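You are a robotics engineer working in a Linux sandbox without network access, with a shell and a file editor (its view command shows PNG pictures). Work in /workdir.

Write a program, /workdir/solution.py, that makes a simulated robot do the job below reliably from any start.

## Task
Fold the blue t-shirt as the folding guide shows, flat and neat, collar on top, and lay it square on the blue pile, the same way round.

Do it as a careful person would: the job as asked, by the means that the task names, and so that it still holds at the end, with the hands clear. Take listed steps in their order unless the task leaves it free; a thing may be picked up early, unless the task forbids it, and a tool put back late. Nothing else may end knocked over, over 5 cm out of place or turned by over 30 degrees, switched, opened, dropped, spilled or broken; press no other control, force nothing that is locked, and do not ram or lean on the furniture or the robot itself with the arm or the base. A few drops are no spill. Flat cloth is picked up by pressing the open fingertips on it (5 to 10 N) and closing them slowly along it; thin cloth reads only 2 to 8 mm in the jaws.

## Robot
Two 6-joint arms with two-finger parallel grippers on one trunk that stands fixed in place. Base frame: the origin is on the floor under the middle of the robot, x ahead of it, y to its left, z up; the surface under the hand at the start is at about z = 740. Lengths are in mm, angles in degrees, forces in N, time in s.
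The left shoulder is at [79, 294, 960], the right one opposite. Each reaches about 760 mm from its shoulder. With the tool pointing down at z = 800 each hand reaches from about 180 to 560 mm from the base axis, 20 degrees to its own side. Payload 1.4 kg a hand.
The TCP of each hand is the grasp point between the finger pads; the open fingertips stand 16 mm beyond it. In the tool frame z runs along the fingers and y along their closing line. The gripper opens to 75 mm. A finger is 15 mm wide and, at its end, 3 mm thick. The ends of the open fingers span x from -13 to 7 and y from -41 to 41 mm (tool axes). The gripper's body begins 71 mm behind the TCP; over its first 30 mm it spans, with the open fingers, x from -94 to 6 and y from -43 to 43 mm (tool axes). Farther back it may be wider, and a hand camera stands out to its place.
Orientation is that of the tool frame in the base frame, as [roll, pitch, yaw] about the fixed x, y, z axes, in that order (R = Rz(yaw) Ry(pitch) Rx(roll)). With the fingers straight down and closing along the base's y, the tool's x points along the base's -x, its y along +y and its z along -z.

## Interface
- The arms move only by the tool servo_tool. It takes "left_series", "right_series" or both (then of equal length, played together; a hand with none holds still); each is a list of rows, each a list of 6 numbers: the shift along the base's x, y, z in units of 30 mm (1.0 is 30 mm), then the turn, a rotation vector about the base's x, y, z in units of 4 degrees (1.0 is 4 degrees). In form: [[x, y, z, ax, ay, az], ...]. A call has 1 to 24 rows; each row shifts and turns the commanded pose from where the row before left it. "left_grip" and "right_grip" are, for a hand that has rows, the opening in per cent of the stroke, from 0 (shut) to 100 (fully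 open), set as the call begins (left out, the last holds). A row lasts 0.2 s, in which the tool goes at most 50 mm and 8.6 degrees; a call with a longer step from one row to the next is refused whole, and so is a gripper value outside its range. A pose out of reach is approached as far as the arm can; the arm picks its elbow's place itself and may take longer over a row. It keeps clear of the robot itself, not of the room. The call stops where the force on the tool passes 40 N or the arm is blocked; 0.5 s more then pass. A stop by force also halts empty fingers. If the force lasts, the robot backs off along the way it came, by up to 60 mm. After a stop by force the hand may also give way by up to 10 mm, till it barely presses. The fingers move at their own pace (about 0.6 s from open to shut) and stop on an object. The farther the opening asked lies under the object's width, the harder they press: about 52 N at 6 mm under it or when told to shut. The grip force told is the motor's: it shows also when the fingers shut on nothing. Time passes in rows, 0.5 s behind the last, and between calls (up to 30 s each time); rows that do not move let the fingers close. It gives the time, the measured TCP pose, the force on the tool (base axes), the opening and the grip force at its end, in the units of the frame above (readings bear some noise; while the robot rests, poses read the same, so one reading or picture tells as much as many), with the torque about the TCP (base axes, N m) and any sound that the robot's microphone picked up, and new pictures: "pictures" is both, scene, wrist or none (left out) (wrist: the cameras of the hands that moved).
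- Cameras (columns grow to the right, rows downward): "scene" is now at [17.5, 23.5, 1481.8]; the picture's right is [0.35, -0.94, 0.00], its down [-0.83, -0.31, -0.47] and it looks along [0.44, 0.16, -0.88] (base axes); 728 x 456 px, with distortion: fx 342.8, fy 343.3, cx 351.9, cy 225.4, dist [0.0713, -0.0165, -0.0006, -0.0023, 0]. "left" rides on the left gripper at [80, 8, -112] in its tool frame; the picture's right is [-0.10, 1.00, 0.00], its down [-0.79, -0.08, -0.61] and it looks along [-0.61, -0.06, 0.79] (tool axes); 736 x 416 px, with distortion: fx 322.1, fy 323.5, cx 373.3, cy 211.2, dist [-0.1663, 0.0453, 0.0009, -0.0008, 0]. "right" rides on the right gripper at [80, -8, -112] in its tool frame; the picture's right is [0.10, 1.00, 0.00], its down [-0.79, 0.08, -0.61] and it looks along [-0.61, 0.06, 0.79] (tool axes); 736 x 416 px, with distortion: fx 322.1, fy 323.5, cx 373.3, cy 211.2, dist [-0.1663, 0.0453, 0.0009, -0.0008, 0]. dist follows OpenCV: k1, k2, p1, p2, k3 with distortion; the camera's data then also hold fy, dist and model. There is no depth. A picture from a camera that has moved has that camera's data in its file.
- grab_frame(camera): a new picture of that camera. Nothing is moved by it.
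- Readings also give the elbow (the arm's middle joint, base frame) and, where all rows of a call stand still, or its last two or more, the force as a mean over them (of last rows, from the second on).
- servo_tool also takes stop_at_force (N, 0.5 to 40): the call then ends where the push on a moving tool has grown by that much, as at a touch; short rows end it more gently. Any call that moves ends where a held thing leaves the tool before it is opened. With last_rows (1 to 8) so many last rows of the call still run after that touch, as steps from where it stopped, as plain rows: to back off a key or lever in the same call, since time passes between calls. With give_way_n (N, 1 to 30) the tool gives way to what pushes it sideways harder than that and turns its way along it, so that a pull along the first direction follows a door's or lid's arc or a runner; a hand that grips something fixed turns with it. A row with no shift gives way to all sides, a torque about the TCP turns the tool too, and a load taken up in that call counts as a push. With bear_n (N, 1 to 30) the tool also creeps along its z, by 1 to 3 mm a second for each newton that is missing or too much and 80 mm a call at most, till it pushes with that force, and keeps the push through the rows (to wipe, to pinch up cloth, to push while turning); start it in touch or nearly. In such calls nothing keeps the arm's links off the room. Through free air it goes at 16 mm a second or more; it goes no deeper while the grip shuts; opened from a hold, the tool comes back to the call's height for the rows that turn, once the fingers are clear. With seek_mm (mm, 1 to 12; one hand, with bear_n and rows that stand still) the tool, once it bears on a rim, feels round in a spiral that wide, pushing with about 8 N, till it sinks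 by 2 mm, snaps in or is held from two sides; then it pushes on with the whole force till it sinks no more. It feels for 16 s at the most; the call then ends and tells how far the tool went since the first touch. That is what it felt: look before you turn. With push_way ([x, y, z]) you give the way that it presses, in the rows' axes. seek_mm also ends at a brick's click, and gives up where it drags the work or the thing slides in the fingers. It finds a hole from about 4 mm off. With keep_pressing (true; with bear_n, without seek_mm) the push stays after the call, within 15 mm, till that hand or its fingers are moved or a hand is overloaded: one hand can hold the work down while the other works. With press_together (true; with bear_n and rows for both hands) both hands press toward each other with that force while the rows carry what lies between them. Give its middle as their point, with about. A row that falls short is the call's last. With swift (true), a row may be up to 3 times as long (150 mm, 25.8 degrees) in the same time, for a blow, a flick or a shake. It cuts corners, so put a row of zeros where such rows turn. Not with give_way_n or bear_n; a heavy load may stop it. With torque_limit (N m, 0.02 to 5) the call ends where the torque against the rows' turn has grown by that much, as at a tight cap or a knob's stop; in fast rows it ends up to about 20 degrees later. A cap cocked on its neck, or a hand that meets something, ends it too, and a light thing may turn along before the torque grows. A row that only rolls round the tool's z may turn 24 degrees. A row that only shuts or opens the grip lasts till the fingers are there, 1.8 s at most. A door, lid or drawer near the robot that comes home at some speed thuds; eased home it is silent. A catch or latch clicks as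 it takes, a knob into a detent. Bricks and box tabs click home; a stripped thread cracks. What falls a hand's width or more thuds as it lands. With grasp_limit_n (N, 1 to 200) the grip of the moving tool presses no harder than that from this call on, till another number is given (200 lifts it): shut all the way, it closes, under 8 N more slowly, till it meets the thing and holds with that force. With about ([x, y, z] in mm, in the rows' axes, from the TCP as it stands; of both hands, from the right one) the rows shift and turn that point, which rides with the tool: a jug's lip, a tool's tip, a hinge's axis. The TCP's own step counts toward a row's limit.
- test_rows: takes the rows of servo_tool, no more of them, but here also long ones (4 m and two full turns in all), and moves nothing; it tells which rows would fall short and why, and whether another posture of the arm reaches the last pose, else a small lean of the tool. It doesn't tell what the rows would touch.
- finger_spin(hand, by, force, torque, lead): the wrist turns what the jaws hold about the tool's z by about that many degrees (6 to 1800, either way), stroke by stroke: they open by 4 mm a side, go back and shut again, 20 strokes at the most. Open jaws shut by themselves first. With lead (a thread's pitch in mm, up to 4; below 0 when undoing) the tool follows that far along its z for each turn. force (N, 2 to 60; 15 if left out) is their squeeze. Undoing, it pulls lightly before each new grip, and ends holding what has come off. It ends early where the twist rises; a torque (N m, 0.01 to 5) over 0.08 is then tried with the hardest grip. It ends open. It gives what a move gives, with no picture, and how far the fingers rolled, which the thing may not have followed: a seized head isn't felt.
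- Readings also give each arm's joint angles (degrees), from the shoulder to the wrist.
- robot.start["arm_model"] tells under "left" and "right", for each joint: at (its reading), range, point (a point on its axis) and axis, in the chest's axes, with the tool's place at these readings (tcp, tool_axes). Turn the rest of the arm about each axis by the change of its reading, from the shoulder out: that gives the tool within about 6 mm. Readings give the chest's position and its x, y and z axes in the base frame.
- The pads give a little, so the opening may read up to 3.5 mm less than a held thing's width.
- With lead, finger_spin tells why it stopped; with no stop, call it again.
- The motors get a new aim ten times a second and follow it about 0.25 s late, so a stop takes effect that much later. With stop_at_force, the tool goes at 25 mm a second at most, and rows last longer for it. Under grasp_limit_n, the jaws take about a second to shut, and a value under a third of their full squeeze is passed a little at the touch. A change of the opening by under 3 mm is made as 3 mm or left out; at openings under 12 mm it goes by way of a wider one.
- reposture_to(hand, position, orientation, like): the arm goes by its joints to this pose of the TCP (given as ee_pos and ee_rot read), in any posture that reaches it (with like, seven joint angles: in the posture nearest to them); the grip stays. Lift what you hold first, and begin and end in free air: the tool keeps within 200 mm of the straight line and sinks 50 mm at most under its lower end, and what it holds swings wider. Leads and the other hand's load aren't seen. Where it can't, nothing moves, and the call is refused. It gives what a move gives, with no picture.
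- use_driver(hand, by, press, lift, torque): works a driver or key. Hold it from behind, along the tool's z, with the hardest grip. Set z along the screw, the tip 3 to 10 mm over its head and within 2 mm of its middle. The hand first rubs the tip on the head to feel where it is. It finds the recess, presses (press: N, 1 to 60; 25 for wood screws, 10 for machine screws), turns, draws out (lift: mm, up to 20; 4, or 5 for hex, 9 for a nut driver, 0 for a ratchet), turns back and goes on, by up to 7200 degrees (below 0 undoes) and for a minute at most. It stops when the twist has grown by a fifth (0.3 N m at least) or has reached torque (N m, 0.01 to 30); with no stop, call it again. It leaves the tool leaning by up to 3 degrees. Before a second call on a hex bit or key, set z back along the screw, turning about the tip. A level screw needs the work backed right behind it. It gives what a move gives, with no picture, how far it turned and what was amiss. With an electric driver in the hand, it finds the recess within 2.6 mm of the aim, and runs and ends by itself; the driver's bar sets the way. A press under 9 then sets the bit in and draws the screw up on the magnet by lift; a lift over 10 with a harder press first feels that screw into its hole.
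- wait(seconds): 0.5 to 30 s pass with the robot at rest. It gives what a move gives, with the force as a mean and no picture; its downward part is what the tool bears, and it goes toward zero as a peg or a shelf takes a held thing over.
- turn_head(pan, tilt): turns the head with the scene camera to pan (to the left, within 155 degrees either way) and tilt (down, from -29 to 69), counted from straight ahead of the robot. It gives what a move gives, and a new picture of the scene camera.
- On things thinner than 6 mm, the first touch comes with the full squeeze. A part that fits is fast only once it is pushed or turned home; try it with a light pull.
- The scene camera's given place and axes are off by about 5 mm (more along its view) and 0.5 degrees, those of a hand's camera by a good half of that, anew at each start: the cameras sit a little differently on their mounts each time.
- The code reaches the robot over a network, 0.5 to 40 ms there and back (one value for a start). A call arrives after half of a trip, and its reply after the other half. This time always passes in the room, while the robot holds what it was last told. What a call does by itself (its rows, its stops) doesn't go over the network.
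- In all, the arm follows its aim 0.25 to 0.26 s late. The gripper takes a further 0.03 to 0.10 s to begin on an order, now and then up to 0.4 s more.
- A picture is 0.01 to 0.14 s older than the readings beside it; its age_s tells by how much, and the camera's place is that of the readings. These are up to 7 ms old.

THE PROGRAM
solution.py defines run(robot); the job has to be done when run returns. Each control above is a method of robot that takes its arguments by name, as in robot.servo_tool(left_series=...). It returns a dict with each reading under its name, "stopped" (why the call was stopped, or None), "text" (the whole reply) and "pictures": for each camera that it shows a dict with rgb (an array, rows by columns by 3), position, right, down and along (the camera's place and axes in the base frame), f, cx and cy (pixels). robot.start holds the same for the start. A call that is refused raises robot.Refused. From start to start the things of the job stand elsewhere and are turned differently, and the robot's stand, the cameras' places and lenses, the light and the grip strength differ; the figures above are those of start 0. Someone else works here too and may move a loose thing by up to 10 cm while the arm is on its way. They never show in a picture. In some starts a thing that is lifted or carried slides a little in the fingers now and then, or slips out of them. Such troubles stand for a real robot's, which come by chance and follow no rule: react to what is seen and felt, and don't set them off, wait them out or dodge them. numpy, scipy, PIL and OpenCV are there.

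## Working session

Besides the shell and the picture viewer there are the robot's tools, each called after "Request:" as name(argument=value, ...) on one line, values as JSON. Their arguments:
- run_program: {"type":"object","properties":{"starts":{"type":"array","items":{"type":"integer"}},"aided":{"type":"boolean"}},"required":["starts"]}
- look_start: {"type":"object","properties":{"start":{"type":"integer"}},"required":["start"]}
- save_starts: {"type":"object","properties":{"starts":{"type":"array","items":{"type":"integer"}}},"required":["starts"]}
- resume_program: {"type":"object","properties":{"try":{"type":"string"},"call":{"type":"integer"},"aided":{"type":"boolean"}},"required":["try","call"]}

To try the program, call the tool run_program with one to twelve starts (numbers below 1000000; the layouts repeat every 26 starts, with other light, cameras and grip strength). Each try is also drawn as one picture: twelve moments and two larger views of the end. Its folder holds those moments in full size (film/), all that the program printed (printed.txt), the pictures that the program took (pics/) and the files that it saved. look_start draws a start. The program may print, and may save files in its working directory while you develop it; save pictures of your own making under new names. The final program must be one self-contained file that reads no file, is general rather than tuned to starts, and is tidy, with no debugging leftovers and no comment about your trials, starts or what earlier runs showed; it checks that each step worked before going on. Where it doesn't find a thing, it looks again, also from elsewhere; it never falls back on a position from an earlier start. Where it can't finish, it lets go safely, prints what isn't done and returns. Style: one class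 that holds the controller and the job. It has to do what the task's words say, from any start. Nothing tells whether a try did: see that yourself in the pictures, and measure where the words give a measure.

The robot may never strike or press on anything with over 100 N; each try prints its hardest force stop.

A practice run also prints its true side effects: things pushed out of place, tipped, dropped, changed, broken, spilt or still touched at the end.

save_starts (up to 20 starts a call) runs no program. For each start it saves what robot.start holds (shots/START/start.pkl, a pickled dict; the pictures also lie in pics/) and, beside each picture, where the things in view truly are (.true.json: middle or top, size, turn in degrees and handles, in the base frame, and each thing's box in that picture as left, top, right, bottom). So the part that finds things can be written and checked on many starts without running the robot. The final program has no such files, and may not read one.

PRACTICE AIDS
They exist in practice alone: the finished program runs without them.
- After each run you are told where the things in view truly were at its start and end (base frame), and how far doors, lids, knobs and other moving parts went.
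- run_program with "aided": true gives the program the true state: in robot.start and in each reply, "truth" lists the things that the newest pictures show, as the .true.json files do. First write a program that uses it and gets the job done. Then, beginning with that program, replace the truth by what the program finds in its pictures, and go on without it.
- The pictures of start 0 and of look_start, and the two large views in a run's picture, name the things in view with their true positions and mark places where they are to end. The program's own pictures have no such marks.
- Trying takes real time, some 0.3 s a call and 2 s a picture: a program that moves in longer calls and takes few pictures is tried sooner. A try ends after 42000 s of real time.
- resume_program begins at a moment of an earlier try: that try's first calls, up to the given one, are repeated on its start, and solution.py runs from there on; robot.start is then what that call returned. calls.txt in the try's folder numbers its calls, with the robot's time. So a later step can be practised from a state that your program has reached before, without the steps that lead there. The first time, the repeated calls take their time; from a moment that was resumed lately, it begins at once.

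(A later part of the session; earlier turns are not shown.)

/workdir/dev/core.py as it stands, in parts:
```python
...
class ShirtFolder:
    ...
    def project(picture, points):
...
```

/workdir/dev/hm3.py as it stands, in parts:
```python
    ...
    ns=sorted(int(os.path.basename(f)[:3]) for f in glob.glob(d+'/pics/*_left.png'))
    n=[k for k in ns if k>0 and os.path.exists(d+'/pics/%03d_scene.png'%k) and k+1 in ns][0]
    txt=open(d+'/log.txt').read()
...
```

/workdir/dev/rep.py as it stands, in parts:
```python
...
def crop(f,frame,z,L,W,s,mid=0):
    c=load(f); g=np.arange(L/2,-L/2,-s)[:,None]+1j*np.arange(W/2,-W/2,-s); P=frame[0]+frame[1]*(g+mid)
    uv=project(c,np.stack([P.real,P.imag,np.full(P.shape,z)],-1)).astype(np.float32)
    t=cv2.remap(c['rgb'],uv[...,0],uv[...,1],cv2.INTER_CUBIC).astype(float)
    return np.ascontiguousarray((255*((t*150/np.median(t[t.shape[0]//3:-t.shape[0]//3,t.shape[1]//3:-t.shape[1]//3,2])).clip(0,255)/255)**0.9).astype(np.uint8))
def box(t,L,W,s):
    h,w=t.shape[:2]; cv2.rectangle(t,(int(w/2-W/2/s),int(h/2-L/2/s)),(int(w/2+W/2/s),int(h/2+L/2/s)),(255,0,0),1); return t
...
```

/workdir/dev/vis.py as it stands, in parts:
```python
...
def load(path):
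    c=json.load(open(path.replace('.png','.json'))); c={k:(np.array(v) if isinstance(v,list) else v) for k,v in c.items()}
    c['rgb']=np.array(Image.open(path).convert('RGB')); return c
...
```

```bash
cd /workdir/dev; cat ul.py ck.py ly.py; python3 ul.py ../runs/115_*; python3 ck.py ../runs/115_*; for d in ../runs/115_*; do python3 score.py -a $d | grep -v unseen | tail -1; done
```

```text
"""ul.py dirs: what an un-aided run saw while laying"""
import sys,glob,os,importlib.util
from rep import *
from types import SimpleNamespace as NS
sp=importlib.util.spec_from_file_location('sol','/workdir/solution.py'); m=importlib.util.module_from_spec(sp); sp.loader.exec_module(m)
rows=[]
for d in sys.argv[1:]:
    s=m.ShirtFolder.__new__(m.ShirtFolder); s.pile=None; s.pile_height=60; s.uppermost=0j,1
    num=lambda f:int(os.path.basename(f)[:3])
    n=max(map(num,glob.glob(d+'/pics/*_left.png'))); F=sorted(glob.glob(d+'/pics/*_scene.png')); cur=[None]
    s.robot=NS(grab_frame=lambda camera:{'pictures':{'scene':load(cur[0])}})
    cur[0]=[f for f in F if num(f)<n][-1]; s.look(); P=s.pile; bare=s.view(s.scene.picture,65).edge; out=[]; T=[]
    for f in [f for f in F if num(f)>n][:9]:
        cur[0]=f; r=s.collar_miss(bare)
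        if r==(0,0,0): break
        out.append('%d:%d,%d,%d'%(num(f),*r)); T.append(box(crop(f,P,805,300,280,1.7),225,185,1.7))
    print(d[-3:],'%d,%d %d'%(P[0].real,P[0].imag,np.angle(P[1],deg=True)),*out)
    T=(T+[T[0]*0]*9)[:9]; t=np.ascontiguousarray(np.hstack(T)); cv2.putText(t,d[-3:],(2,14),0,0.5,(255,0,0),2); rows.append(t)
Image.fromarray(np.vstack(rows[:7])).save('/tmp/a.png')
"""ck.py rundirs: replay the last check"""
import sys,glob,os; sys.path.insert(0,'/workdir/dev')
from wp import S,R,num,load,np
def one(d):
    r=R(); f=S.ShirtFolder(r)
    Ls=set(map(num,glob.glob(d+'/pics/*_left.png'))); Rs=set(map(num,glob.glob(d+'/pics/*_right.png')))
    F=sorted(glob.glob(d+'/pics/*_scene.png')); n=sorted(Ls&Rs)[-1]
    r.pic=load([p for p in F if num(p)<n][-1]); f.look(); f.look(); bare=f.view(r.pic,65).edge
    G=[p for p in F if num(p)>n]; k=[i for i in range(1,len(G)) if num(G[i])==num(G[i-1])+1]
    if not k: return d[-3:]+' -'
    r.pic=load(G[k[0]]); m=''
    try: f.check_laid(bare)
    except S.Failed as e: m=' '+str(e)
    e=S.into(f.pile,f.view(r.pic,65).edge); e=e.imag[(abs(e.real-40)<80)&(abs(e.imag)<200)]
    return '%s:%d,%d%s'%(d[-3:],e.max(),e.min(),m)
if __name__=='__main__':
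    from multiprocessing import Pool
    print(' | '.join(Pool(2).map(one,sys.argv[1:])))
"""ly.py dirs: packet features, the misses while laying, re-lays, and the outcome"""
import sys,glob,os,pickle; sys.path.insert(0,'/workdir/dev')
from wp import S,R,num,load,np
def one(d):
  try:
    r=R(); f=S.ShirtFolder(r)
    Ls=set(map(num,glob.glob(d+'/pics/*_left.png'))); Rs=set(map(num,glob.glob(d+'/pics/*_right.png')))
    F=sorted(glob.glob(d+'/pics/*_scene.png')); n=sorted(Ls&Rs)[-1]
    r.pic=load([p for p in F if num(p)<n][-1]); f.look(); f.see_packet(-1); bare=f.view(r.pic,65).edge; P=f.pile
    c=f.packet.cloth; slant=c.real[abs(c.imag-62)<5].min()-c.real[abs(c.imag+62)<5].min()
    tips=[max(c[(s*c.imag>25)],key=lambda p:p.real) for s in (1,-1)]
    G=[p for p in F if num(p)>n]; k=[i for i in range(1,len(G)) if num(G[i])==num(G[i-1])+1]
    if not k: return None
    M=[]
    for p in G[:k[0]]: r.pic=load(p); M.append((num(p),)+tuple(int(round(v)) for v in f.collar_miss(bare)))
    relay=[i for i in range(1,len(M)-1) if M[i][0]-M[i-1][0]>2]
    try: f.check_laid(bare)
    except S.Failed: pass
    e=S.into(P,f.view(r.pic,70).edge); e=e[abs(e.imag)<200]
    pr=[(int(e.imag[abs(e.real-u)<5].max(initial=0)),int(e.imag[abs(e.real-u)<5].min(initial=0))) for u in (-70,0,65)]
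    return dict(d=d[-12:-9]+'/'+d[-3:],pile=P,packet=f.packet.frame,slant=slant,tips=tips,M=M,relay=relay,pr=pr,up=f.uppermost)
  except Exception as e: return None
def show(x):
    M=x['M']; t=x['tips']; m=lambda v:'%3d,%3d,%3d'%v[1:]
    print(x['d'],'%d %3d'%(x['pile'][0].real,np.angle(x['pile'][1],deg=True)),'sl%3d neck%3d,%3d'%(x['slant'],(t[0]+t[1]).imag/2,np.angle((t[0]-t[1])/1j,deg=True)),'|',m(M[0]),*['RE '+m(M[i]) for i in x['relay']],'| end',m(M[-1]),'w',x['pr'][2][0]-x['pr'][2][1],'R',x['pr'][0][1],'up %d'%x['up'][0].imag)
if __name__=='__main__':
    from multiprocessing import Pool
    res=[x for x in Pool(2).map(one,sys.argv[1:]) if x]; pickle.dump(res,open('/tmp/ly.pkl','wb'))
    for x in sorted(res,key=lambda x:x['M'][0][3]): show(x)
115_start900 177 224x169 y   1 rot   2 far  -3 near   0 L   9 R  -2 neck   6 worst 15 top 844
115_start914 189 204x194 y  -3 rot   2 far  -1 near -16 L  10 R   9 neck -14 worst 20 top 847
115_start923 197 210x190 y  -5 rot   0 far  -6 near -12 L  -3 R  11 neck   3 worst 14 top 848
115_start960 186 214x190 y  -1 rot   1 far  -6 near  -7 L   8 R   7 neck   3 worst 10 top 841
115_start961 165 207x189 y  -8 rot   0 far  11 near -27 L  -7 R   9 neck -14 worst 27 top 846
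115_start963 167 218x193 y  -9 rot   1 far   1 near  -7 L   2 R  16 neck -16 worst 16 top 843
115_start966 192 208x176 y  -2 rot   3 far   4 near -20 L  -6 R   5 neck  -4 worst 20 top 848
115_start971 196 221x182 y   1 rot  -1 far  -2 near   3 L   0 R   2 neck  -4 worst  4 top 839
115_start974 174 206x188 y  -1 rot   2 far  -8 near  -5 L  10 R   3 neck  -6 worst 18 top 839
115_start978 200 221x181 y  -6 rot   0 far  -2 near   8 L   0 R  11 neck  10 worst 11 top 840Traceback (most recent call last):
  File "/workdir/dev/ul.py", line 14, in <module>
    cur[0]=f; r=s.collar_miss(bare)
                ~~~~~~~~~~~~~^^^^^^
  File "/workdir/solution.py", line 901, in collar_miss
    new, edge = cKDTree(xy(bare)).query(xy(view.edge))[0] > 4, into(self.pile, view.edge)
                                                               ~~~~^^^^^^^^^^^^^^^^^^^^^^
  File "/workdir/solution.py", line 58, in into
    return (points - frame[0]) / frame[1]
                     ~~~~~^^^
TypeError: 'NoneType' object is not subscriptable
multiprocessing.pool.RemoteTraceback: 
"""
Traceback (most recent call last):
  File "/workdir/dev/ck.py", line 12, in one
    try: f.check_laid(bare)
         ~~~~~~~~~~~~^^^^^^
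  File "<string>", line 949, in check_laid
  File "<string>", line 901, in collar_miss
  File "<string>", line 58, in into
TypeError: 'NoneType' object is not subscriptable
"""

The above exception was the direct cause of the following exception:

Traceback (most recent call last):
  File "/workdir/dev/ck.py", line 18, in <module>
    print(' | '.join(Pool(2).map(one,sys.argv[1:])))
                     ~~~~~~~~~~~^^^^^^^^^^^^^^^^^^
TypeError: 'NoneType' object is not subscriptable
```

View /tmp/a.png

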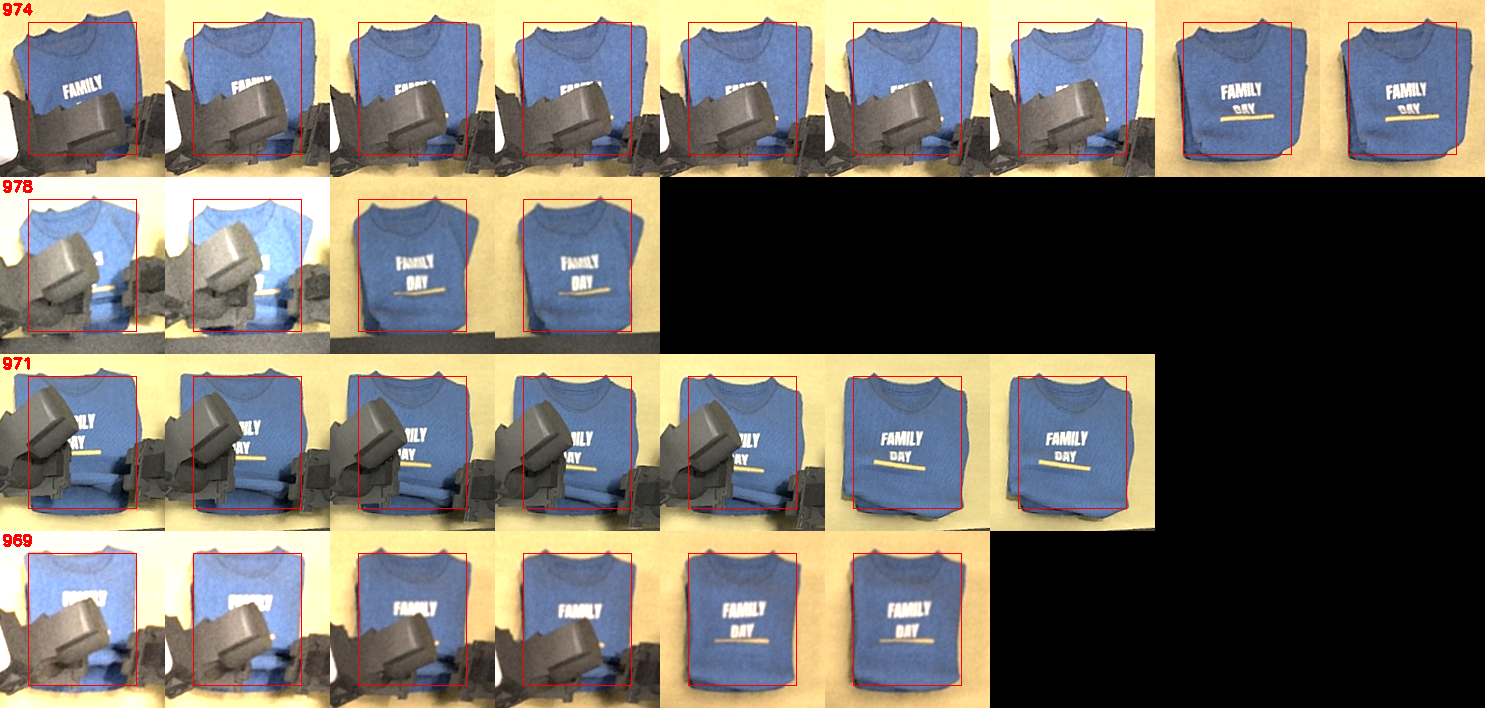

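```bash
cd /workdir/dev; cat rep.py | head -40; cat ua.py; ls ../runs/115_start961 ../runs/115_start961/pics | tail -40; tail -12 ../runs/115_start961/log.txt | cut -c1-250
```

```text
"""rep.py out rundirs: strip, packet, spun packet, laid, end (top views) and the last wrist picture"""
import sys,os,glob,re; sys.path.insert(0,'/workdir/dev')
from vis import *
def looks(d):
    fs=[f for f in sorted(glob.glob(d+'/pics/*_scene.png')) if not glob.glob(f[:-9]+'[lr]*.png') and '000_' not in f]
    calls=[l.split()[-1] for l in open(d+'/calls.txt') if l.split()[-1] in('grab_frame','turn_head')]
    calls=calls[len(calls)-len(fs):]
    fs=[f for f,c in zip(fs,calls) if c=='grab_frame']
    out=[]; st=None; fs=fs[-sum(l.startswith('pile ') for l in open(d+'/log.txt')):]
    for l in open(d+'/log.txt'):
        w=l.split()
        if w[0]=='STAGE': st=w[1]
        elif w[0]=='pile': out.append(dict(stage=st,f=fs[len(out)] if len(out)<len(fs) else None,pile=w[1:3]))
        elif w[0] in('shirt','packet') and out: out[-1][w[0]]=w[1:4]
    return out
def fr(w): x,y=map(float,w[0].split(',')); return complex(x,y),np.exp(1j*np.radians(float(w[1][:-3])))
def crop(f,frame,z,L,W,s,mid=0):
    c=load(f); g=np.arange(L/2,-L/2,-s)[:,None]+1j*np.arange(W/2,-W/2,-s); P=frame[0]+frame[1]*(g+mid)
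    uv=project(c,np.stack([P.real,P.imag,np.full(P.shape,z)],-1)).astype(np.float32)
    t=cv2.remap(c['rgb'],uv[...,0],uv[...,1],cv2.INTER_CUBIC).astype(float)
    return np.ascontiguousarray((255*((t*150/np.median(t[t.shape[0]//3:-t.shape[0]//3,t.shape[1]//3:-t.shape[1]//3,2])).clip(0,255)/255)**0.9).astype(np.uint8))
def box(t,L,W,s):
    h,w=t.shape[:2]; cv2.rectangle(t,(int(w/2-W/2/s),int(h/2-L/2/s)),(int(w/2+W/2/s),int(h/2+L/2/s)),(255,0,0),1); return t
if __name__=='__main__':
    rows=[]; H=300
    for d in sys.argv[2:]:
        L=looks(d); r=[]
        def last(f):
            x=[l for l in L if f(l)]; return x[-1] if x else None
        l=last(lambda l:'shirt' in l); r.append(crop(l['f'],fr(l['shirt']),743,510,306,1.7,220) if l else np.zeros((H,180,3),np.uint8))
        for st in('fold_hem','lay_on_pile'):
            l=last(lambda l:'packet' in l and l['stage']==st); r.append(box(crop(l['f'],fr(l['packet']),750,300,250,1),220,180,1) if l else np.zeros((H,250,3),np.uint8))
        l=last(lambda l:'packet' not in l and l['stage']=='lay_on_pile')
        r.append(box(crop(l['f'],fr(L[L.index(l)-1]['pile']),815,300,250,1),225,185,1) if l else np.zeros((H,250,3),np.uint8))
        f=sorted(glob.glob(d+'/pics/*_[lr]*.png'))[-1]; t=np.array(Image.open(f).convert('RGB').rotate(180))[116:,168:568].astype(float)
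        r.append((255*(t/255*1.3)**0.75).clip(0,255).astype(np.uint8))
        r=np.ascontiguousarray(np.hstack([x[:H] for x in r])); cv2.putText(r,d.split('runs/')[-1],(2,14),0,0.5,(255,0,0),2); rows.append(r)
    Image.fromarray(np.vstack(rows)).save(sys.argv[1])
"""ua.py dirs: stage views of runs without log: after left side, strip, packet, spun packet"""
import sys,pickle; sys.path.insert(0,'/workdir/dev')
from rep import *
ns={}; exec(open('/workdir/dev/core.py').read()+open('/workdir/dev/acts.py').read(),ns)
class R:
    start=pickle.load(open('/workdir/shots/0/start.pkl','rb'))
    def grab_frame(s,camera): return {'pictures':{'scene':load(s.f)}}
rows=[]
for d in sys.argv[1:]:
    r=R(); b=ns['ShirtFolder'](r)
    fs=sorted(glob.glob(d+'/pics/*.png')); both=sorted({f[:-9] for f in fs if f.endswith('_left.png') and f[:-9]+'_right.png' in fs and '000_' not in f})
    S=[f for f in fs if f.endswith('scene.png')]
    r.f=S[2]; b.look(); b.find_shirt(); h=b.shirt[1]
    st=[f for f in S if f<both[0]][-1]; pk=[f for f in S if f>both[0]][1]; sp=[f for f in S if f<both[-1]][-1]
    T=[]
    r.f=st; b.see_packet(h); T.append(box(crop(st,b.packet.frame,743,480,260,1.5),440,180,1.5))
    for f,hh in((pk,h),(sp,-1)):
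        r.f=f; b.see_packet(hh); T.append(box(crop(f,b.packet.frame,750,320,250,1),220,180,1))
    t=np.ascontiguousarray(np.hstack(T)); cv2.putText(t,d[-3:],(2,14),0,0.5,(255,0,0),2); rows.append(t)
if len(rows)%2: rows.append(rows[0]*0)
Image.fromarray(np.vstack([np.hstack(rows[i:i+2]) for i in range(0,len(rows),2)])).save('/tmp/l.png')
171_left.json
171_left.png
171_right.json
171_right.png
172_scene.json
172_scene.png
173_left.json
173_left.png
173_right.json
173_right.png
174_scene.json
174_scene.png
175_left.json
175_left.png
175_right.json
175_right.png
176_scene.json
176_scene.png
177_left.json
177_left.png
177_right.json
177_right.png
178_scene.json
178_scene.png
179_left.json
179_left.png
179_right.json
179_right.png
180_scene.json
180_scene.png
181_scene.json
181_scene.png
183_scene.json
183_scene.png
185_scene.json
185_scene.png
190_scene.json
190_scene.png
191_scene.json
191_scene.png
166 lay_on_pile r t 202.9 [ 244.8 -287.5  832.4] off [ 6.   2.5 -5. ] F [2.8, 0.8, 0.2] cop - w 4.9  
   ! left hand out of reach, approached as far as the arm can: row 1 (row 1: the arm would meet the robot's body; short by 3.0 mm and 0.0 degrees)
167 lay_on_pile.stay l t 203.8 [ 207.7 -131.8  841.1] off [-1.6  4.  -3. ] F [2.8, 0.5, 1.9] cop - w 31.5  
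167 lay_on_pile.stay r t 203.8 [ 244.3 -288.6  832. ] off [-0.5 -1.1 -0.4] F [0.1, 0.4, 0.7] cop - w 31.9  
168 lay_on_pile l t 204.6 [ 198.  -127.9  852.2] off [-1.3  8.6 -5.9] F [1.7, -0.6, -0.2] cop - w 31.7  
168 lay_on_pile r t 204.6 [ 233.7 -290.1  845.2] off [-1.1 -1.9 -1.2] F [-0.1, 1.1, -0.6] cop - w 31.9  
169 park l t 208.9 [250.1 478.4 940.4] off [-9.9  8.4 -9.6] F [0.6, -0.1, -0.5] cop - w 31.9  
169 park r t 208.9 [ 198.6 -601.8  947.9] off [-1.4 -1.8 -2.1] F [-1.2, 2.4, -1.1] cop - w 31.9  
170 look {'centre': [306.0, -201.0, 817.0], 'corners': [[213.0, -120.0, 822.0], [234.0, -299.0, 826.0], [424.0, -289.0, 798.0], [410.0, -101.0, 808.0]], 'top_z': 843.0, 'own_corners': [[393.0, -151.0, 807.0], [387.0, -235.0, 812.0], [331.0, -151.0, 8
pile 322,-193 4deg MISS [11. -9. -4.]
171 look {'centre': [306.0, -201.0, 817.0], 'corners': [[213.0, -120.0, 822.0], [234.0, -299.0, 826.0], [424.0, -289.0, 798.0], [410.0, -101.0, 808.0]], 'top_z': 843.0, 'own_corners': [[393.0, -151.0, 807.0], [387.0, -235.0, 812.0], [331.0, -151.0, 8
pile 352,-218 0deg True
```

```bash
cd /workdir/dev; cat > en2.py <<'EOF'
"""en2.py dirs: last scene picture of aided runs, cropped round the true top slab"""
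import sys,ast; sys.path.insert(0,'/workdir/dev')
from rep import *
T=[]
for d in sys.argv[1:]:
    P=None
    for l in open(d+'/log.txt'):
        if ' PILE ' in l:
            p=ast.literal_eval(l.split(' PILE ')[1])
            if p: P=p
    o=complex(*P[0][0]); h=np.exp(1j*np.radians(P[0][1]+90))
    f=sorted(glob.glob(d+'/pics/*_scene.png'))[-1]
    t=box(crop(f,(o,h),805,330,290,1),229,189,1); cv2.putText(t,d[-3:],(2,14),0,0.5,(255,0,0),2); T.append(t)
while len(T)%5: T.append(T[0]*0)
Image.fromarray(np.vstack([np.hstack(T[i:i+5]) for i in range(0,len(T),5)])).save('/tmp/l.png')
EOF
python3 en2.py ../runs/115_*
```

```text
(no output)
```

View /tmp/l.png

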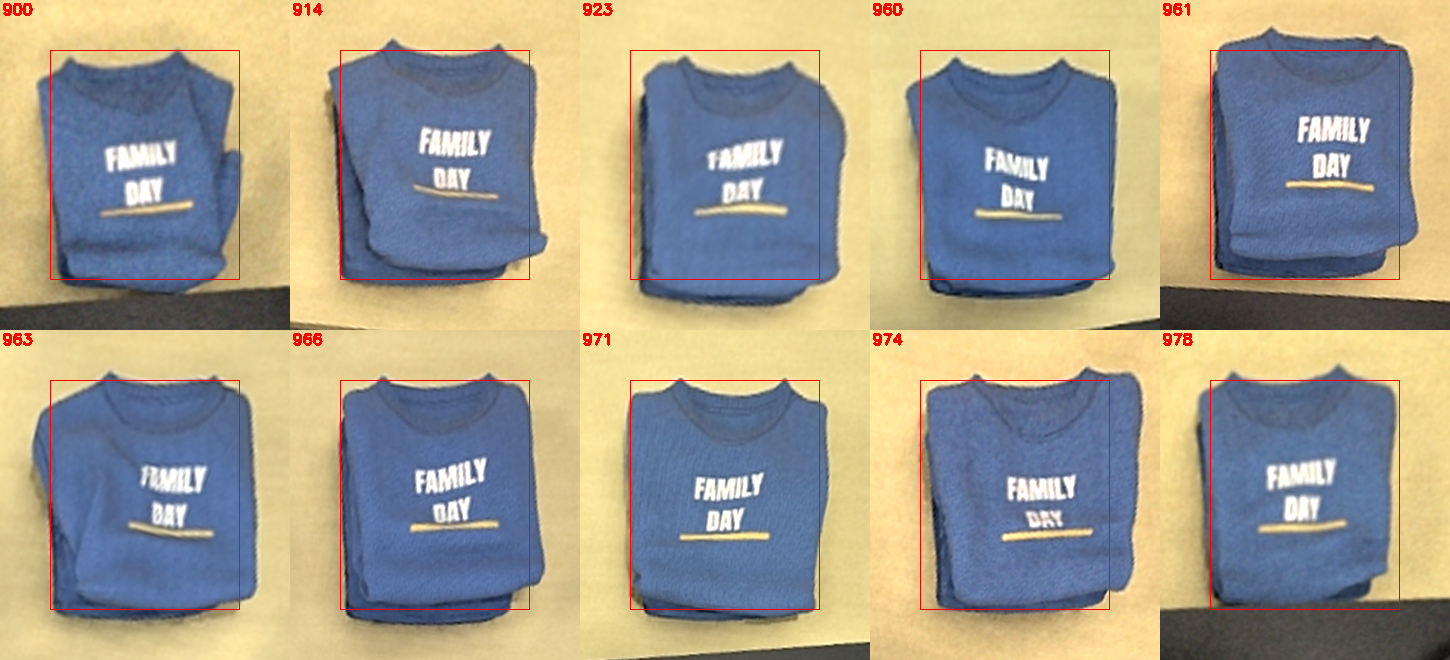

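```bash
cd /workdir/dev; cat > hg.py <<'EOF'
"""hg.py dirs: the scene picture with the shirt hanging"""
import sys,ast; sys.path.insert(0,'/workdir/dev')
from rep import *
num=lambda f:int(os.path.basename(f)[:3])
def steps(d):
    L=sorted(map(num,glob.glob(d+'/pics/*_left.png')))[-5:]
    return [d+'/pics/%03d_scene.png'%n for n in [L[0]-1]+[n+1 for n in L]]
if __name__=='__main__':
  k=int(sys.argv[1]); T=[]
  for d in sys.argv[2:]:
    t=np.ascontiguousarray(load(steps(d)[k])['rgb'][40:330,270:570]); cv2.putText(t,d[-3:],(2,14),0,0.5,(255,0,0),2); T.append(t)
  while len(T)%5: T.append(T[0]*0)
  Image.fromarray(np.vstack([np.hstack(T[i:i+5]) for i in range(0,len(T),5)])).save('/tmp/l.png')
EOF
python3 hg.py 0 ../runs/115_*; cp /tmp/l.png /tmp/l0.png; python3 hg.py 2 ../runs/115_*; python3 -c "
from PIL import Image; import numpy as np
Image.fromarray(np.vstack([np.array(Image.open(f)) for f in ('/tmp/l0.png','/tmp/l.png')])).save('/tmp/l.png')"
```

```text
(no output)
```

View /tmp/l.png

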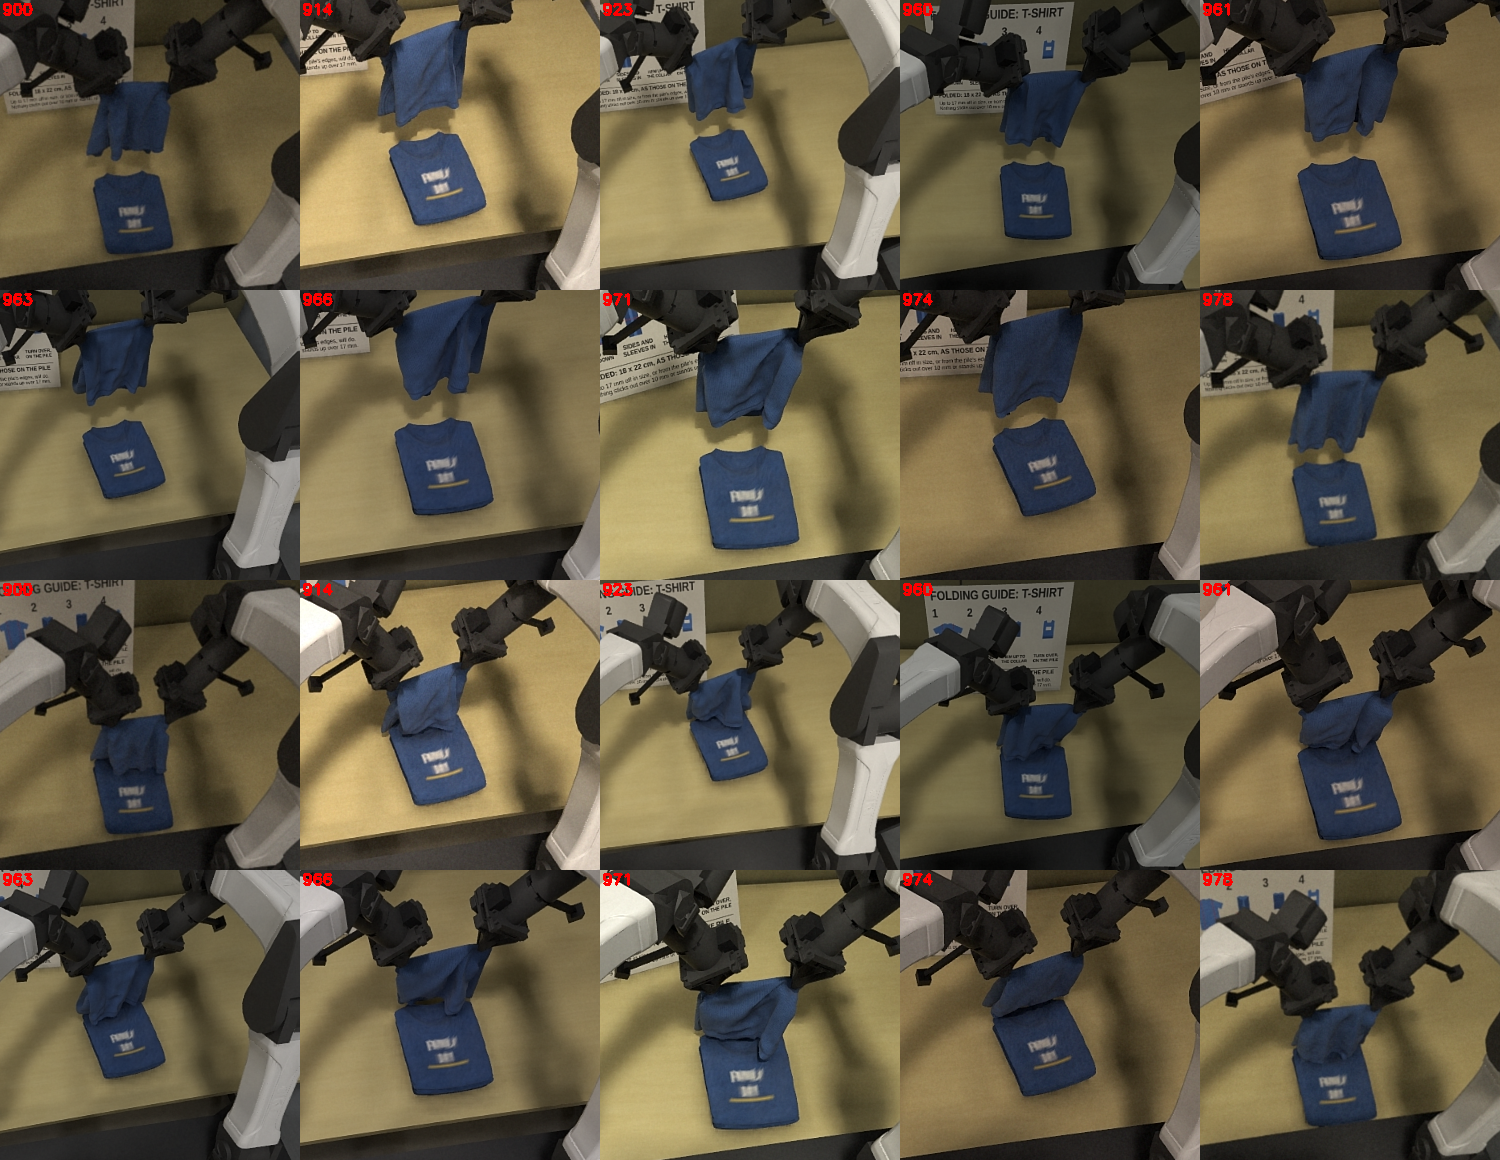

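```bash
cd /workdir/dev; cat > hg2.py <<'EOF'
"""hg2.py dirs: the hanging shirt in the upright plane through the hands"""
import sys,ast,re,pickle; sys.path.insert(0,'/workdir/dev')
from rep import *
from hg import steps
T=[]
for d in sys.argv[1:]:
    lines=open(d+'/log.txt').read().split('\n'); idx=[i for i,l in enumerate(lines) if l.startswith('PEEK carry h 3')][-1]
    def pos(h):
        l=[l for l in lines[:idx] if re.match(r'\d+ \S+ %s t '%h,l)][-1]; b=re.findall(r'\[([^\]]*)\]',l); return np.array(b[0].split(),float),np.array(b[1].split(),float),l.split(' w ')[1].split()[0]
    (L,lo,lw),(R,ro,rw)=pos('l'),pos('r'); m=(L+R)/2; a=(L-R)*[1,1,0]; a/=np.linalg.norm(a)
    print(d[-3:],'L',L,lo,lw,'R',R,ro,rw,'dz %.1f'%(L[2]-R[2]),lines[idx].split('|')[2],[l for l in lines if 'MISS' in l][0].split('MISS')[1])
    c=load(steps(d)[0]); P=m+np.arange(40,-290,-1)[:,None,None]*np.array([0,0,1])+np.arange(145,-145,-1)[None,:,None]*a
    uv=project(c,P).astype(np.float32); t=cv2.remap(c['rgb'],uv[...,0],uv[...,1],cv2.INTER_CUBIC).astype(float)
    t=np.ascontiguousarray((t*150/np.median(t[100:200,110:180,2])).clip(0,255).astype(np.uint8)); cv2.line(t,(145,0),(145,330),(255,0,0),1)
    tr=ast.literal_eval(lines[idx-1].split(' look ')[1].split(' PILE ')[0])
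    for p,col in [(q,(0,255,0)) for q in tr['own_corners']]+[(tr['neck'],(255,255,255)),(L,(255,0,0)),(R,(255,0,0))]:
        q=project(c,np.array([[p]],float))[0,0]; i=np.unravel_index(((uv-q)**2).sum(-1).argmin(),uv.shape[:2]); cv2.circle(t,(int(i[1]),int(i[0])),3,col,-1)
    cv2.putText(t,d[-3:],(2,14),0,0.5,(255,0,0),2); T.append(t)
while len(T)%5: T.append(T[0]*0)
Image.fromarray(np.vstack([np.hstack(T[i:i+5]) for i in range(0,len(T),5)])).save('/tmp/l.png')
EOF
python3 hg2.py ../runs/115_*
```

```text
900 L [ 445.8 -101.6 1066. ] [-2.5 -3.3 -2. ] 5.6 R [ 437.3 -258.4 1067.9] [-2.   5.5 -2. ] 4.9 dz -1.9  neck 16,35,117   [ 7. 13.  7.]
914 L [ 529.5  -85.5 1074.4] [ 0.7 -3.1  5.2] 3.8 R [ 543.9 -234.9 1064.9] [-6.2  6.6 -7.9] 5.8 dz 9.5  neck 11,-30,111   [ 4.  3. -1.]
923 L [ 568.6  -98.  1070.9] [-4.  -3.5  2.5] 3.1 R [ 591.6 -251.3 1066.9] [-4.1  4.7 -6.1] 5.1 dz 4.0  neck 50,-20,108   [ 17. -10. -10.]
960 L [ 486.9 -121.2 1055.7] [-1.7 -2.8 -6.5] 6.0 R [ 460.3 -302.  1061.9] [-1.3  4.8 -4.9] 5.8 dz -6.2  neck 1,8,123   [ 8. 11.  5.]
961 L [ 450.9  -94.3 1074.6] [-6.1 -5.9  1.1] 4.8 R [ 464.7 -259.  1070.5] [-3.   3.4 -5.8] 4.9 dz 4.1  neck 31,-52,120   [ 10. -14.  -9.]
963 L [ 562.4  -76.3 1077.4] [-0.5 -6.4  0.9] 4.4 R [ 580.6 -231.1 1074.3] [-3.1  5.8 -6.1] 6.0 dz 3.1  neck 27,-34,118   [ 5.  4. -2.]
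966 L [ 537.3 -101.1 1073.8] [-1.9 -4.   3.9] 4.7 R [ 542.9 -261.1 1067. ] [-2.   5.  -8.2] 5.6 dz 6.8  neck 48,-46,112   [  1. -12. -11.]
971 L [ 472.3 -107.9 1068.9] [-2.8 -5.4 -1.8] 5.9 R [ 461.1 -277.1 1068.1] [-2.8  3.1 -5.4] 6.3 dz 0.8  neck 9,-5,114   [8. 7. 3.]
974 L [ 528.2  -84.1 1062.1] [ 1.1 -2.  -4.5] 3.1 R [ 551.3 -251.4 1063.1] [-2.8  5.6 -6.2] 5.0 dz -1.0  neck 2,3,118   [ 12. -12.   3.]
978 L [ 449.3  -85.1 1062. ] [-2.2 -3.9 -6.4] 5.2 R [ 443.4 -262.9 1066.7] [-2.7  2.3 -3.6] 4.2 dz -4.7  neck -9,0,111   [ 6. -4.  3.]
```

View /tmp/l.png

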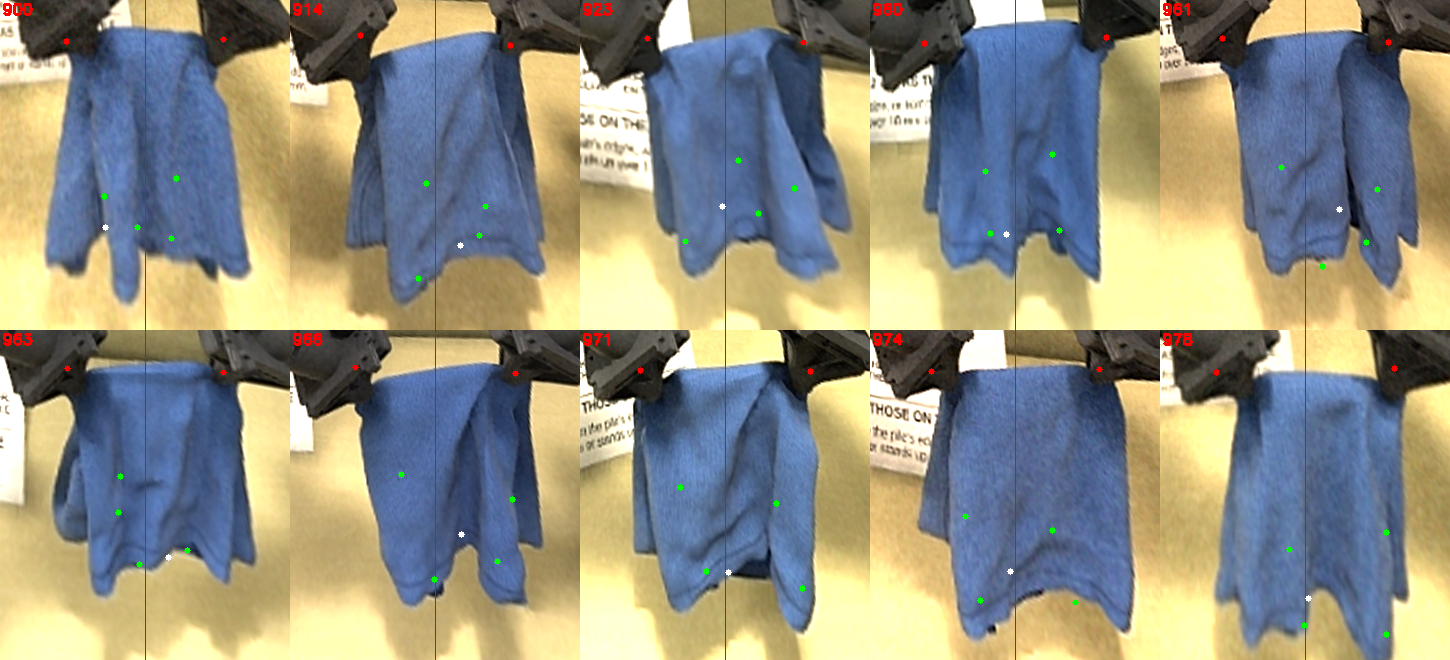

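```bash
cd /workdir/dev; cat tz.py; grep -l PATTED ../runs/*/log.txt; for f in $(grep -l PATTED ../runs/*/log.txt); do echo $f; grep -o "top_z': [0-9.]*\|PATTED\|STAGE [a-z_]*" $f | tr '\n' ' ' | sed "s/top_z': //g; s/STAGE//g"; echo; done | cut -c1-700; for s in 961 971 914; do grep -o "top_z': [0-9.]*\|PATTED\|STAGE [a-z_]*" ../runs/115_start$s/log.txt | tr '\n' ' ' | sed "s/top_z': //g; s/STAGE//g; s/\.0//g"; echo; done; ls ../runs/114_start969; cat ../runs/114_start969/printed.txt
```

```text
import sys,ast
for d in sys.argv[1:]:
    st=None; out={}
    for l in open(d+'/log.txt'):
        if l.startswith('STAGE'): st=l.split()[1]
        elif ' look {' in l:
            t=ast.literal_eval(l.split(' look ')[1].split(' PILE')[0])
            if t: out.setdefault(st,[]).append((int(t['top_z']),int(t['centre'][2])))
    f=lambda k,i,b:('%2d/%2d'%(out[k][i][0]-b,out[k][i][1]-b)) if k in out else '  -  '
    print(d[-12:],'strip',f('fold_sleeve',-1,740),'packet',f('fold_hem',-1,740),'spun',f('lay_on_pile',0,740),'laid',f('lay_on_pile',-1,802))
../runs/070_start780/log.txt
../runs/070_start783/log.txt
../runs/070_start789/log.txt
../runs/070_start780/log.txt
748.0  draw_near 747.0  fold_corner 768.0  fold_sleeve 770.0 767.0  fold_corner  fold_corner 768.0  fold_sleeve 790.0 772.0  fold_corner  fold_hem 946.0 794.0  turn_round 786.0  shift_pile 786.0  lay_on_pile 786.0 844.0 843.0 838.0 PATTED 835.0  shift_pile 835.0 
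../runs/070_start783/log.txt
748.0  draw_near 748.0  fold_corner 769.0  fold_sleeve 777.0 773.0  fold_corner  fold_corner 773.0  fold_sleeve 783.0 786.0  fold_corner  fold_hem 950.0 786.0  turn_round 786.0  shift_pile  lay_on_pile 786.0 844.0 839.0 PATTED 838.0  shift_pile 
../runs/070_start789/log.txt
748.0 747.0 747.0  draw_near 749.0  fold_corner 769.0  fold_sleeve 784.0 775.0  fold_corner  fold_corner 775.0  fold_sleeve 781.0 788.0  fold_corner  fold_hem 955.0 794.0  turn_round 790.0 787.0  shift_pile 787.0  lay_on_pile 787.0 845.0 843.0 844.0 PATTED 844.0  shift_pile 844.0 
748  draw_near  fold_corner 748 769  fold_sleeve 782 774  fold_corner  fold_corner 774  fold_sleeve 784 781  fold_corner  fold_hem 781 950 793 790  turn_round 783  shift_pile 783 783 783 783  lay_on_pile 783 796 1086 1086 1007 989 940 877 846 846 846 846 843 843 
748 747 747  draw_near 751  fold_corner 767  fold_sleeve 782 768  fold_corner  fold_corner 768  fold_sleeve 790 780  fold_corner  fold_hem 950 791 781  turn_round 779 779  shift_pile 779 779 779 779  lay_on_pile 779 796 1083 1085 1085 1085 1084 1010 993 941 879 846 846 848 847 839 839 
750  draw_near  fold_corner 768  fold_sleeve 784 773  fold_corner  fold_corner 775  fold_sleeve 793 783  fold_corner  fold_hem 956 803 793  turn_round 794 787  shift_pile 787 787 787 787  lay_on_pile 787 803 1080 1081 1001 984 937 878 848 848 848 847 847 847 847 847 848 848 
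calls.txt
film
film.png
pics
printed.txt
solution.py
```

```bash
cd /workdir/dev; cat gd.py | head -20; cat ../shots/0/pics/*scene.true.json | head -c 2500
```

```text
import sys; sys.path.insert(0,'/workdir/dev')
from rep import *
T=[]
for d in sys.argv[2:]:
    A=looks(d); f=fr(A[0]['shirt']); f=(f[0]+430*f[1],1)
    L=[A[0],[l for l in A if 'shirt' in l][-1],[l for l in A if l['stage']=='fold_hem'][-2],A[-1]]
    r=np.ascontiguousarray(np.hstack([crop(l['f'],f,741,260,440,1.35,-20) for l in L])); cv2.putText(r,d[-3:],(2,184),0,0.7,(255,0,0),2); r[[40,80]]=(255,0,0); T.append(r)
Image.fromarray(np.vstack(T)).save(sys.argv[1])
{"time_s": 0.0, "things": [{"name": "blue t-shirt", "centre": [562.0, 113.0, 742.0], "corners": [[316.0, -31.0, 742.0], [653.0, -148.0, 743.0], [699.0, 354.0, 743.0], [347.0, 300.0, 742.0]], "top_z": 748.0, "own_corners": [[316.0, -31.0, 742.0], [347.0, 300.0, 742.0], [699.0, 354.0, 743.0], [653.0, -148.0, 743.0]], "lies_open": 1.0, "neck": [764.0, 95.0, 742.0], "box": [297, 118, 468, 280]}, {"name": "folded blue t-shirt", "centre": [414.0, -334.0, 792.0], "size": [189.0, 229.0, 21.0], "yaw": -110.0, "tilt": 0, "foot_top_z": [782.0, 802.0], "box": [522, 226, 639, 346]}, {"name": "folded blue t-shirt", "centre": [413.0, -345.0, 771.0], "size": [189.0, 229.0, 21.0], "yaw": -109.0, "tilt": 0, "foot_top_z": [758.0, 783.0], "box": [520, 291, 610, 349]}, {"name": "folded blue t-shirt", "centre": [420.0, -339.0, 750.0], "size": [189.0, 229.0, 21.0], "yaw": -112.0, "tilt": 0, "foot_top_z": [738.0, 762.0], "box": [514, 232, 590, 346]}]}
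```

```bash
cd /workdir/dev; cat pl3.py; sed -n '/STAGE shift_pile/,$p' ../runs/115_start961/log.txt | grep -v "PEEK\|locate" | sed "s/look {.*PILE/PILE/" | cut -c1-170 | (head -30; echo ...; tail -32)
```

```text
import sys,glob,json; sys.path.insert(0,'/workdir/dev')
from wp import S,R,np
fr=lambda f:'%d,%d %d'%(f[0].real,f[0].imag,round(np.angle(f[1],deg=True)))
L={}
for d in sorted(glob.glob('/workdir/shots/*')):
    n=int(d.split('/')[-1])
    for p in glob.glob(d+'/pics/*.true.json'):
        t=json.load(open(p)); t=t if isinstance(t,list) else t.get('things',t)
        for x in t:
            if x['name'].startswith('folded blue') and x['centre'][2]>785: L[n%26]=(complex(*x['centre'][:2]),S.turn(x['yaw']+90))
if __name__=='__main__':
  for k,home in sorted(L.items(),key=lambda kv:kv[1][0].real):
    f=S.ShirtFolder(R()); f.pile=home
    x=np.clip(home[0].real-50,320,430); goal=(x-200j,S.turn(np.interp(x,[320,400,430],[-5,0,8])))
    o=[]
    for g in (goal,home):
        poses,end=f.plan_push(g,160 if f.pile_height==60 else 115,54); end=end[-1]; P=[S.parts(*q) for st in poses for q in st[1:-1]]
        side=max(abs((p[3]/p[2]).imag) for p in P); out=max((p[3]/p[2]).real for p in P)
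        o.append('-> %s side %d out %d'%(fr(end),side,out)); f.pile=end; f.pile_height=82
    print(k,fr(home),*o)
STAGE shift_pile call 110 real 993
plan 327,-204 -5deg goal 320,-200 -5deg
111 push r t 152.7 [ 328.4 -420.1  875.8] off [-2.3  0.9  0.1] F [1.0, -0.1, 0.1] cop - w 74.7  
112 push r t 154.4 [ 329.4 -420.2  764.3] off [-1.3  0.8  2.8] F [-1.8, 0.9, 0.3] cop - w 74.7  
113 touch r t 155.2 [ 329.2 -421.   760.9] off [-1.5  0.   2.4] F [-0.6, 0.5, 0.7] cop - w 74.7  
114 touch r t 155.9 [ 329.3 -421.1  758.3] off [-1.4 -0.1  2.8] F [-1.2, 0.6, 3.2] cop - w 74.7  
115 touch r t 156.6 [ 329.4 -421.4  757.9] off [-1.3 -0.4  4.7] F [2.1, -0.8, 8.0] cop -37 w 74.7  
116 push r t 158.7 [ 319.1 -373.6  766.5] off [ 0.  -2.2  1.6] F [-1.8, 0.7, 0.9] cop - w 74.7  
117 PILE [([320.0, -244.0], -79.0), ([326.0, -244.0], -82.0), ([313.0, -244.0], -80.0)]
pile 324,-245 11deg True
118 push r t 159.6 [ 318.6 -373.3  762.4] off [-0.5 -1.9  2.2] F [-0.5, 0.9, 0.6] cop - w 74.7  
119 touch r t 160.3 [ 318.2 -373.   759.3] off [-0.9 -1.6  2.1] F [-0.2, -0.4, 1.3] cop - w 74.7  
120 touch r t 161.0 [ 318.3 -372.4  756.4] off [-0.8 -1.   2.1] F [-1.6, 0.2, 1.4] cop - w 74.7  
121 touch r t 161.8 [ 318.1 -372.8  755.2] off [-1.  -1.4  3.8] F [-0.6, -0.8, 8.2] cop -35 w 74.7  
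122 push r t 163.7 [ 311.4 -348.2  764.2] off [-0.1 -1.1  0.2] F [-0.8, 1.2, 1.3] cop - w 74.7  
123 PILE [([319.0, -218.0], -82.0), ([324.0, -219.0], -84.0), ([313.0, -217.0], -83.0)]
pile 323,-218 8deg True
124 push r t 164.6 [ 310.9 -347.8  763.3] off [-0.6 -0.7  1.8] F [-0.8, 0.2, 1.9] cop - w 74.7  
125 touch r t 165.3 [ 310.5 -347.   760.2] off [-1.   0.1  1.4] F [0.0, -0.5, 0.3] cop - w 74.7  
126 touch r t 166.0 [ 309.9 -347.6  756.7] off [-1.6 -0.5  0.9] F [-1.8, 0.9, 0.9] cop - w 74.7  
127 touch r t 166.7 [ 310.2 -347.3  755.3] off [-1.3 -0.2  2.5] F [-0.5, -0.8, 6.5] cop -31 w 74.7  
128 push r t 168.6 [ 302.8 -324.2  766.6] off [-2.7 -1.9  1.3] F [-0.7, 0.5, -0.2] cop - w 74.7  
129 PILE [([319.0, -197.0], -86.0), ([322.0, -199.0], -88.0), ([313.0, -193.0], -87.0)]
pile 323,-194 4deg True
130 push r t 170.5 [ 304.5 -322.3  885.8] off [-1.   0.   0.1] F [0.1, -0.3, -0.7] cop - w 74.7  
FELT [0.  0.  1.3] True
131 park r t 173.0 [ 198.1 -598.1  953.3] off [-1.9  1.9  3.3] F [0.0, 0.5, -0.8] cop - w 74.7  
132 PILE []
pile 323,-194 4deg True
STAGE lay_on_pile call 132 real 1018
...
08.9 [ 198.6 -601.8  947.9] off [-1.4 -1.8 -2.1] F [-1.2, 2.4, -1.1] cop - w 31.9  
170 PILE []
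pile 322,-193 4deg MISS [11. -9. -4.]
171 PILE []
pile 352,-218 0deg True
```

```bash
cd /workdir/dev; time python3 pl3.py 2>&1 | cut -c1-200
```

```text
10 292,-367 -1 -> 316,-202 -1 side 0 out -11 -> 292,-367 -1 side 0 out -11
20 303,-322 13 -> 307,-195 -6 side 0 out -11 -> 303,-322 13 side 0 out -11
15 306,-451 -3 -> 319,-196 -3 side 0 out -11 -> 306,-451 -3 side 0 out -11
25 317,-274 5 -> 317,-203 -6 side 0 out -11 -> 317,-274 5 side 0 out -11
3 318,-203 5 -> 317,-188 -2 side 0 out -11 -> 318,-203 5 side 0 out -11
19 329,-523 -29 -> 319,-203 4 side 0 out -11 -> 329,-523 -29 side 0 out -11
16 330,-466 9 -> 319,-195 -5 side 0 out -11 -> 330,-465 9 side 0 out -11
17 330,-279 6 -> 325,-200 -6 side 0 out -11 -> 330,-279 6 side 0 out -11
9 330,-359 -9 -> 324,-200 -1 side 0 out -11 -> 330,-359 -9 side 0 out -11
24 338,-425 -8 -> 329,-195 -8 side 0 out -11 -> 338,-425 -8 side 0 out -11
23 374,-425 25 -> 320,-193 1 side 0 out -11 -> 374,-425 25 side 0 out -11
7 377,-356 -14 -> 372,-190 3 side 0 out -11 -> 377,-356 -14 side 0 out -11
8 400,-483 -29 -> 398,-178 2 side 0 out -11 -> 400,-483 -29 side 0 out -11
11 410,-320 6 -> 391,-194 0 side 0 out -11 -> 410,-320 6 side 0 out -11
0 414,-334 -20 -> 415,-200 7 side 0 out -11 -> 414,-334 -20 side 0 out -11
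21 416,-446 -8 -> 373,-196 5 side 1 out -10 -> 416,-445 -8 side 0 out -11
14 417,-363 14 -> 379,-201 -3 side 0 out -11 -> 417,-363 14 side 0 out -11
12 418,-345 -3 -> 398,-195 5 side 0 out -11 -> 418,-345 -3 side 0 out -11
1 438,-241 5 -> 433,-194 5 side 0 out -11 -> 438,-241 5 side 0 out -11
4 449,-331 25 -> 399,-198 4 side 4 out -7 -> 449,-331 25 side 0 out -11
22 465,-432 -35 -> 457,-187 16 side 6 out -9 -> 465,-432 -35 side 8 out -7
18 479,-363 2 -> 436,-193 11 side 7 out -8 -> 479,-363 2 side 0 out -11
2 481,-470 -1 -> 435,-203 13 side 15 out -1 -> 481,-470 -1 side 0 out -11
13 482,-486 7 -> 426,-204 7 side 17 out 4 -> 482,-486 7 side 0 out -11
5 490,-410 22 -> 427,-196 11 side 13 out 3 -> 490,-410 22 side 0 out -11
6 490,-494 -3 -> 424,-208 12 side 19 out 1 -> 490,-494 -3 side 3 out -11
real	0m1.605s
user	0m1.532s
sys	0m0.197s
```

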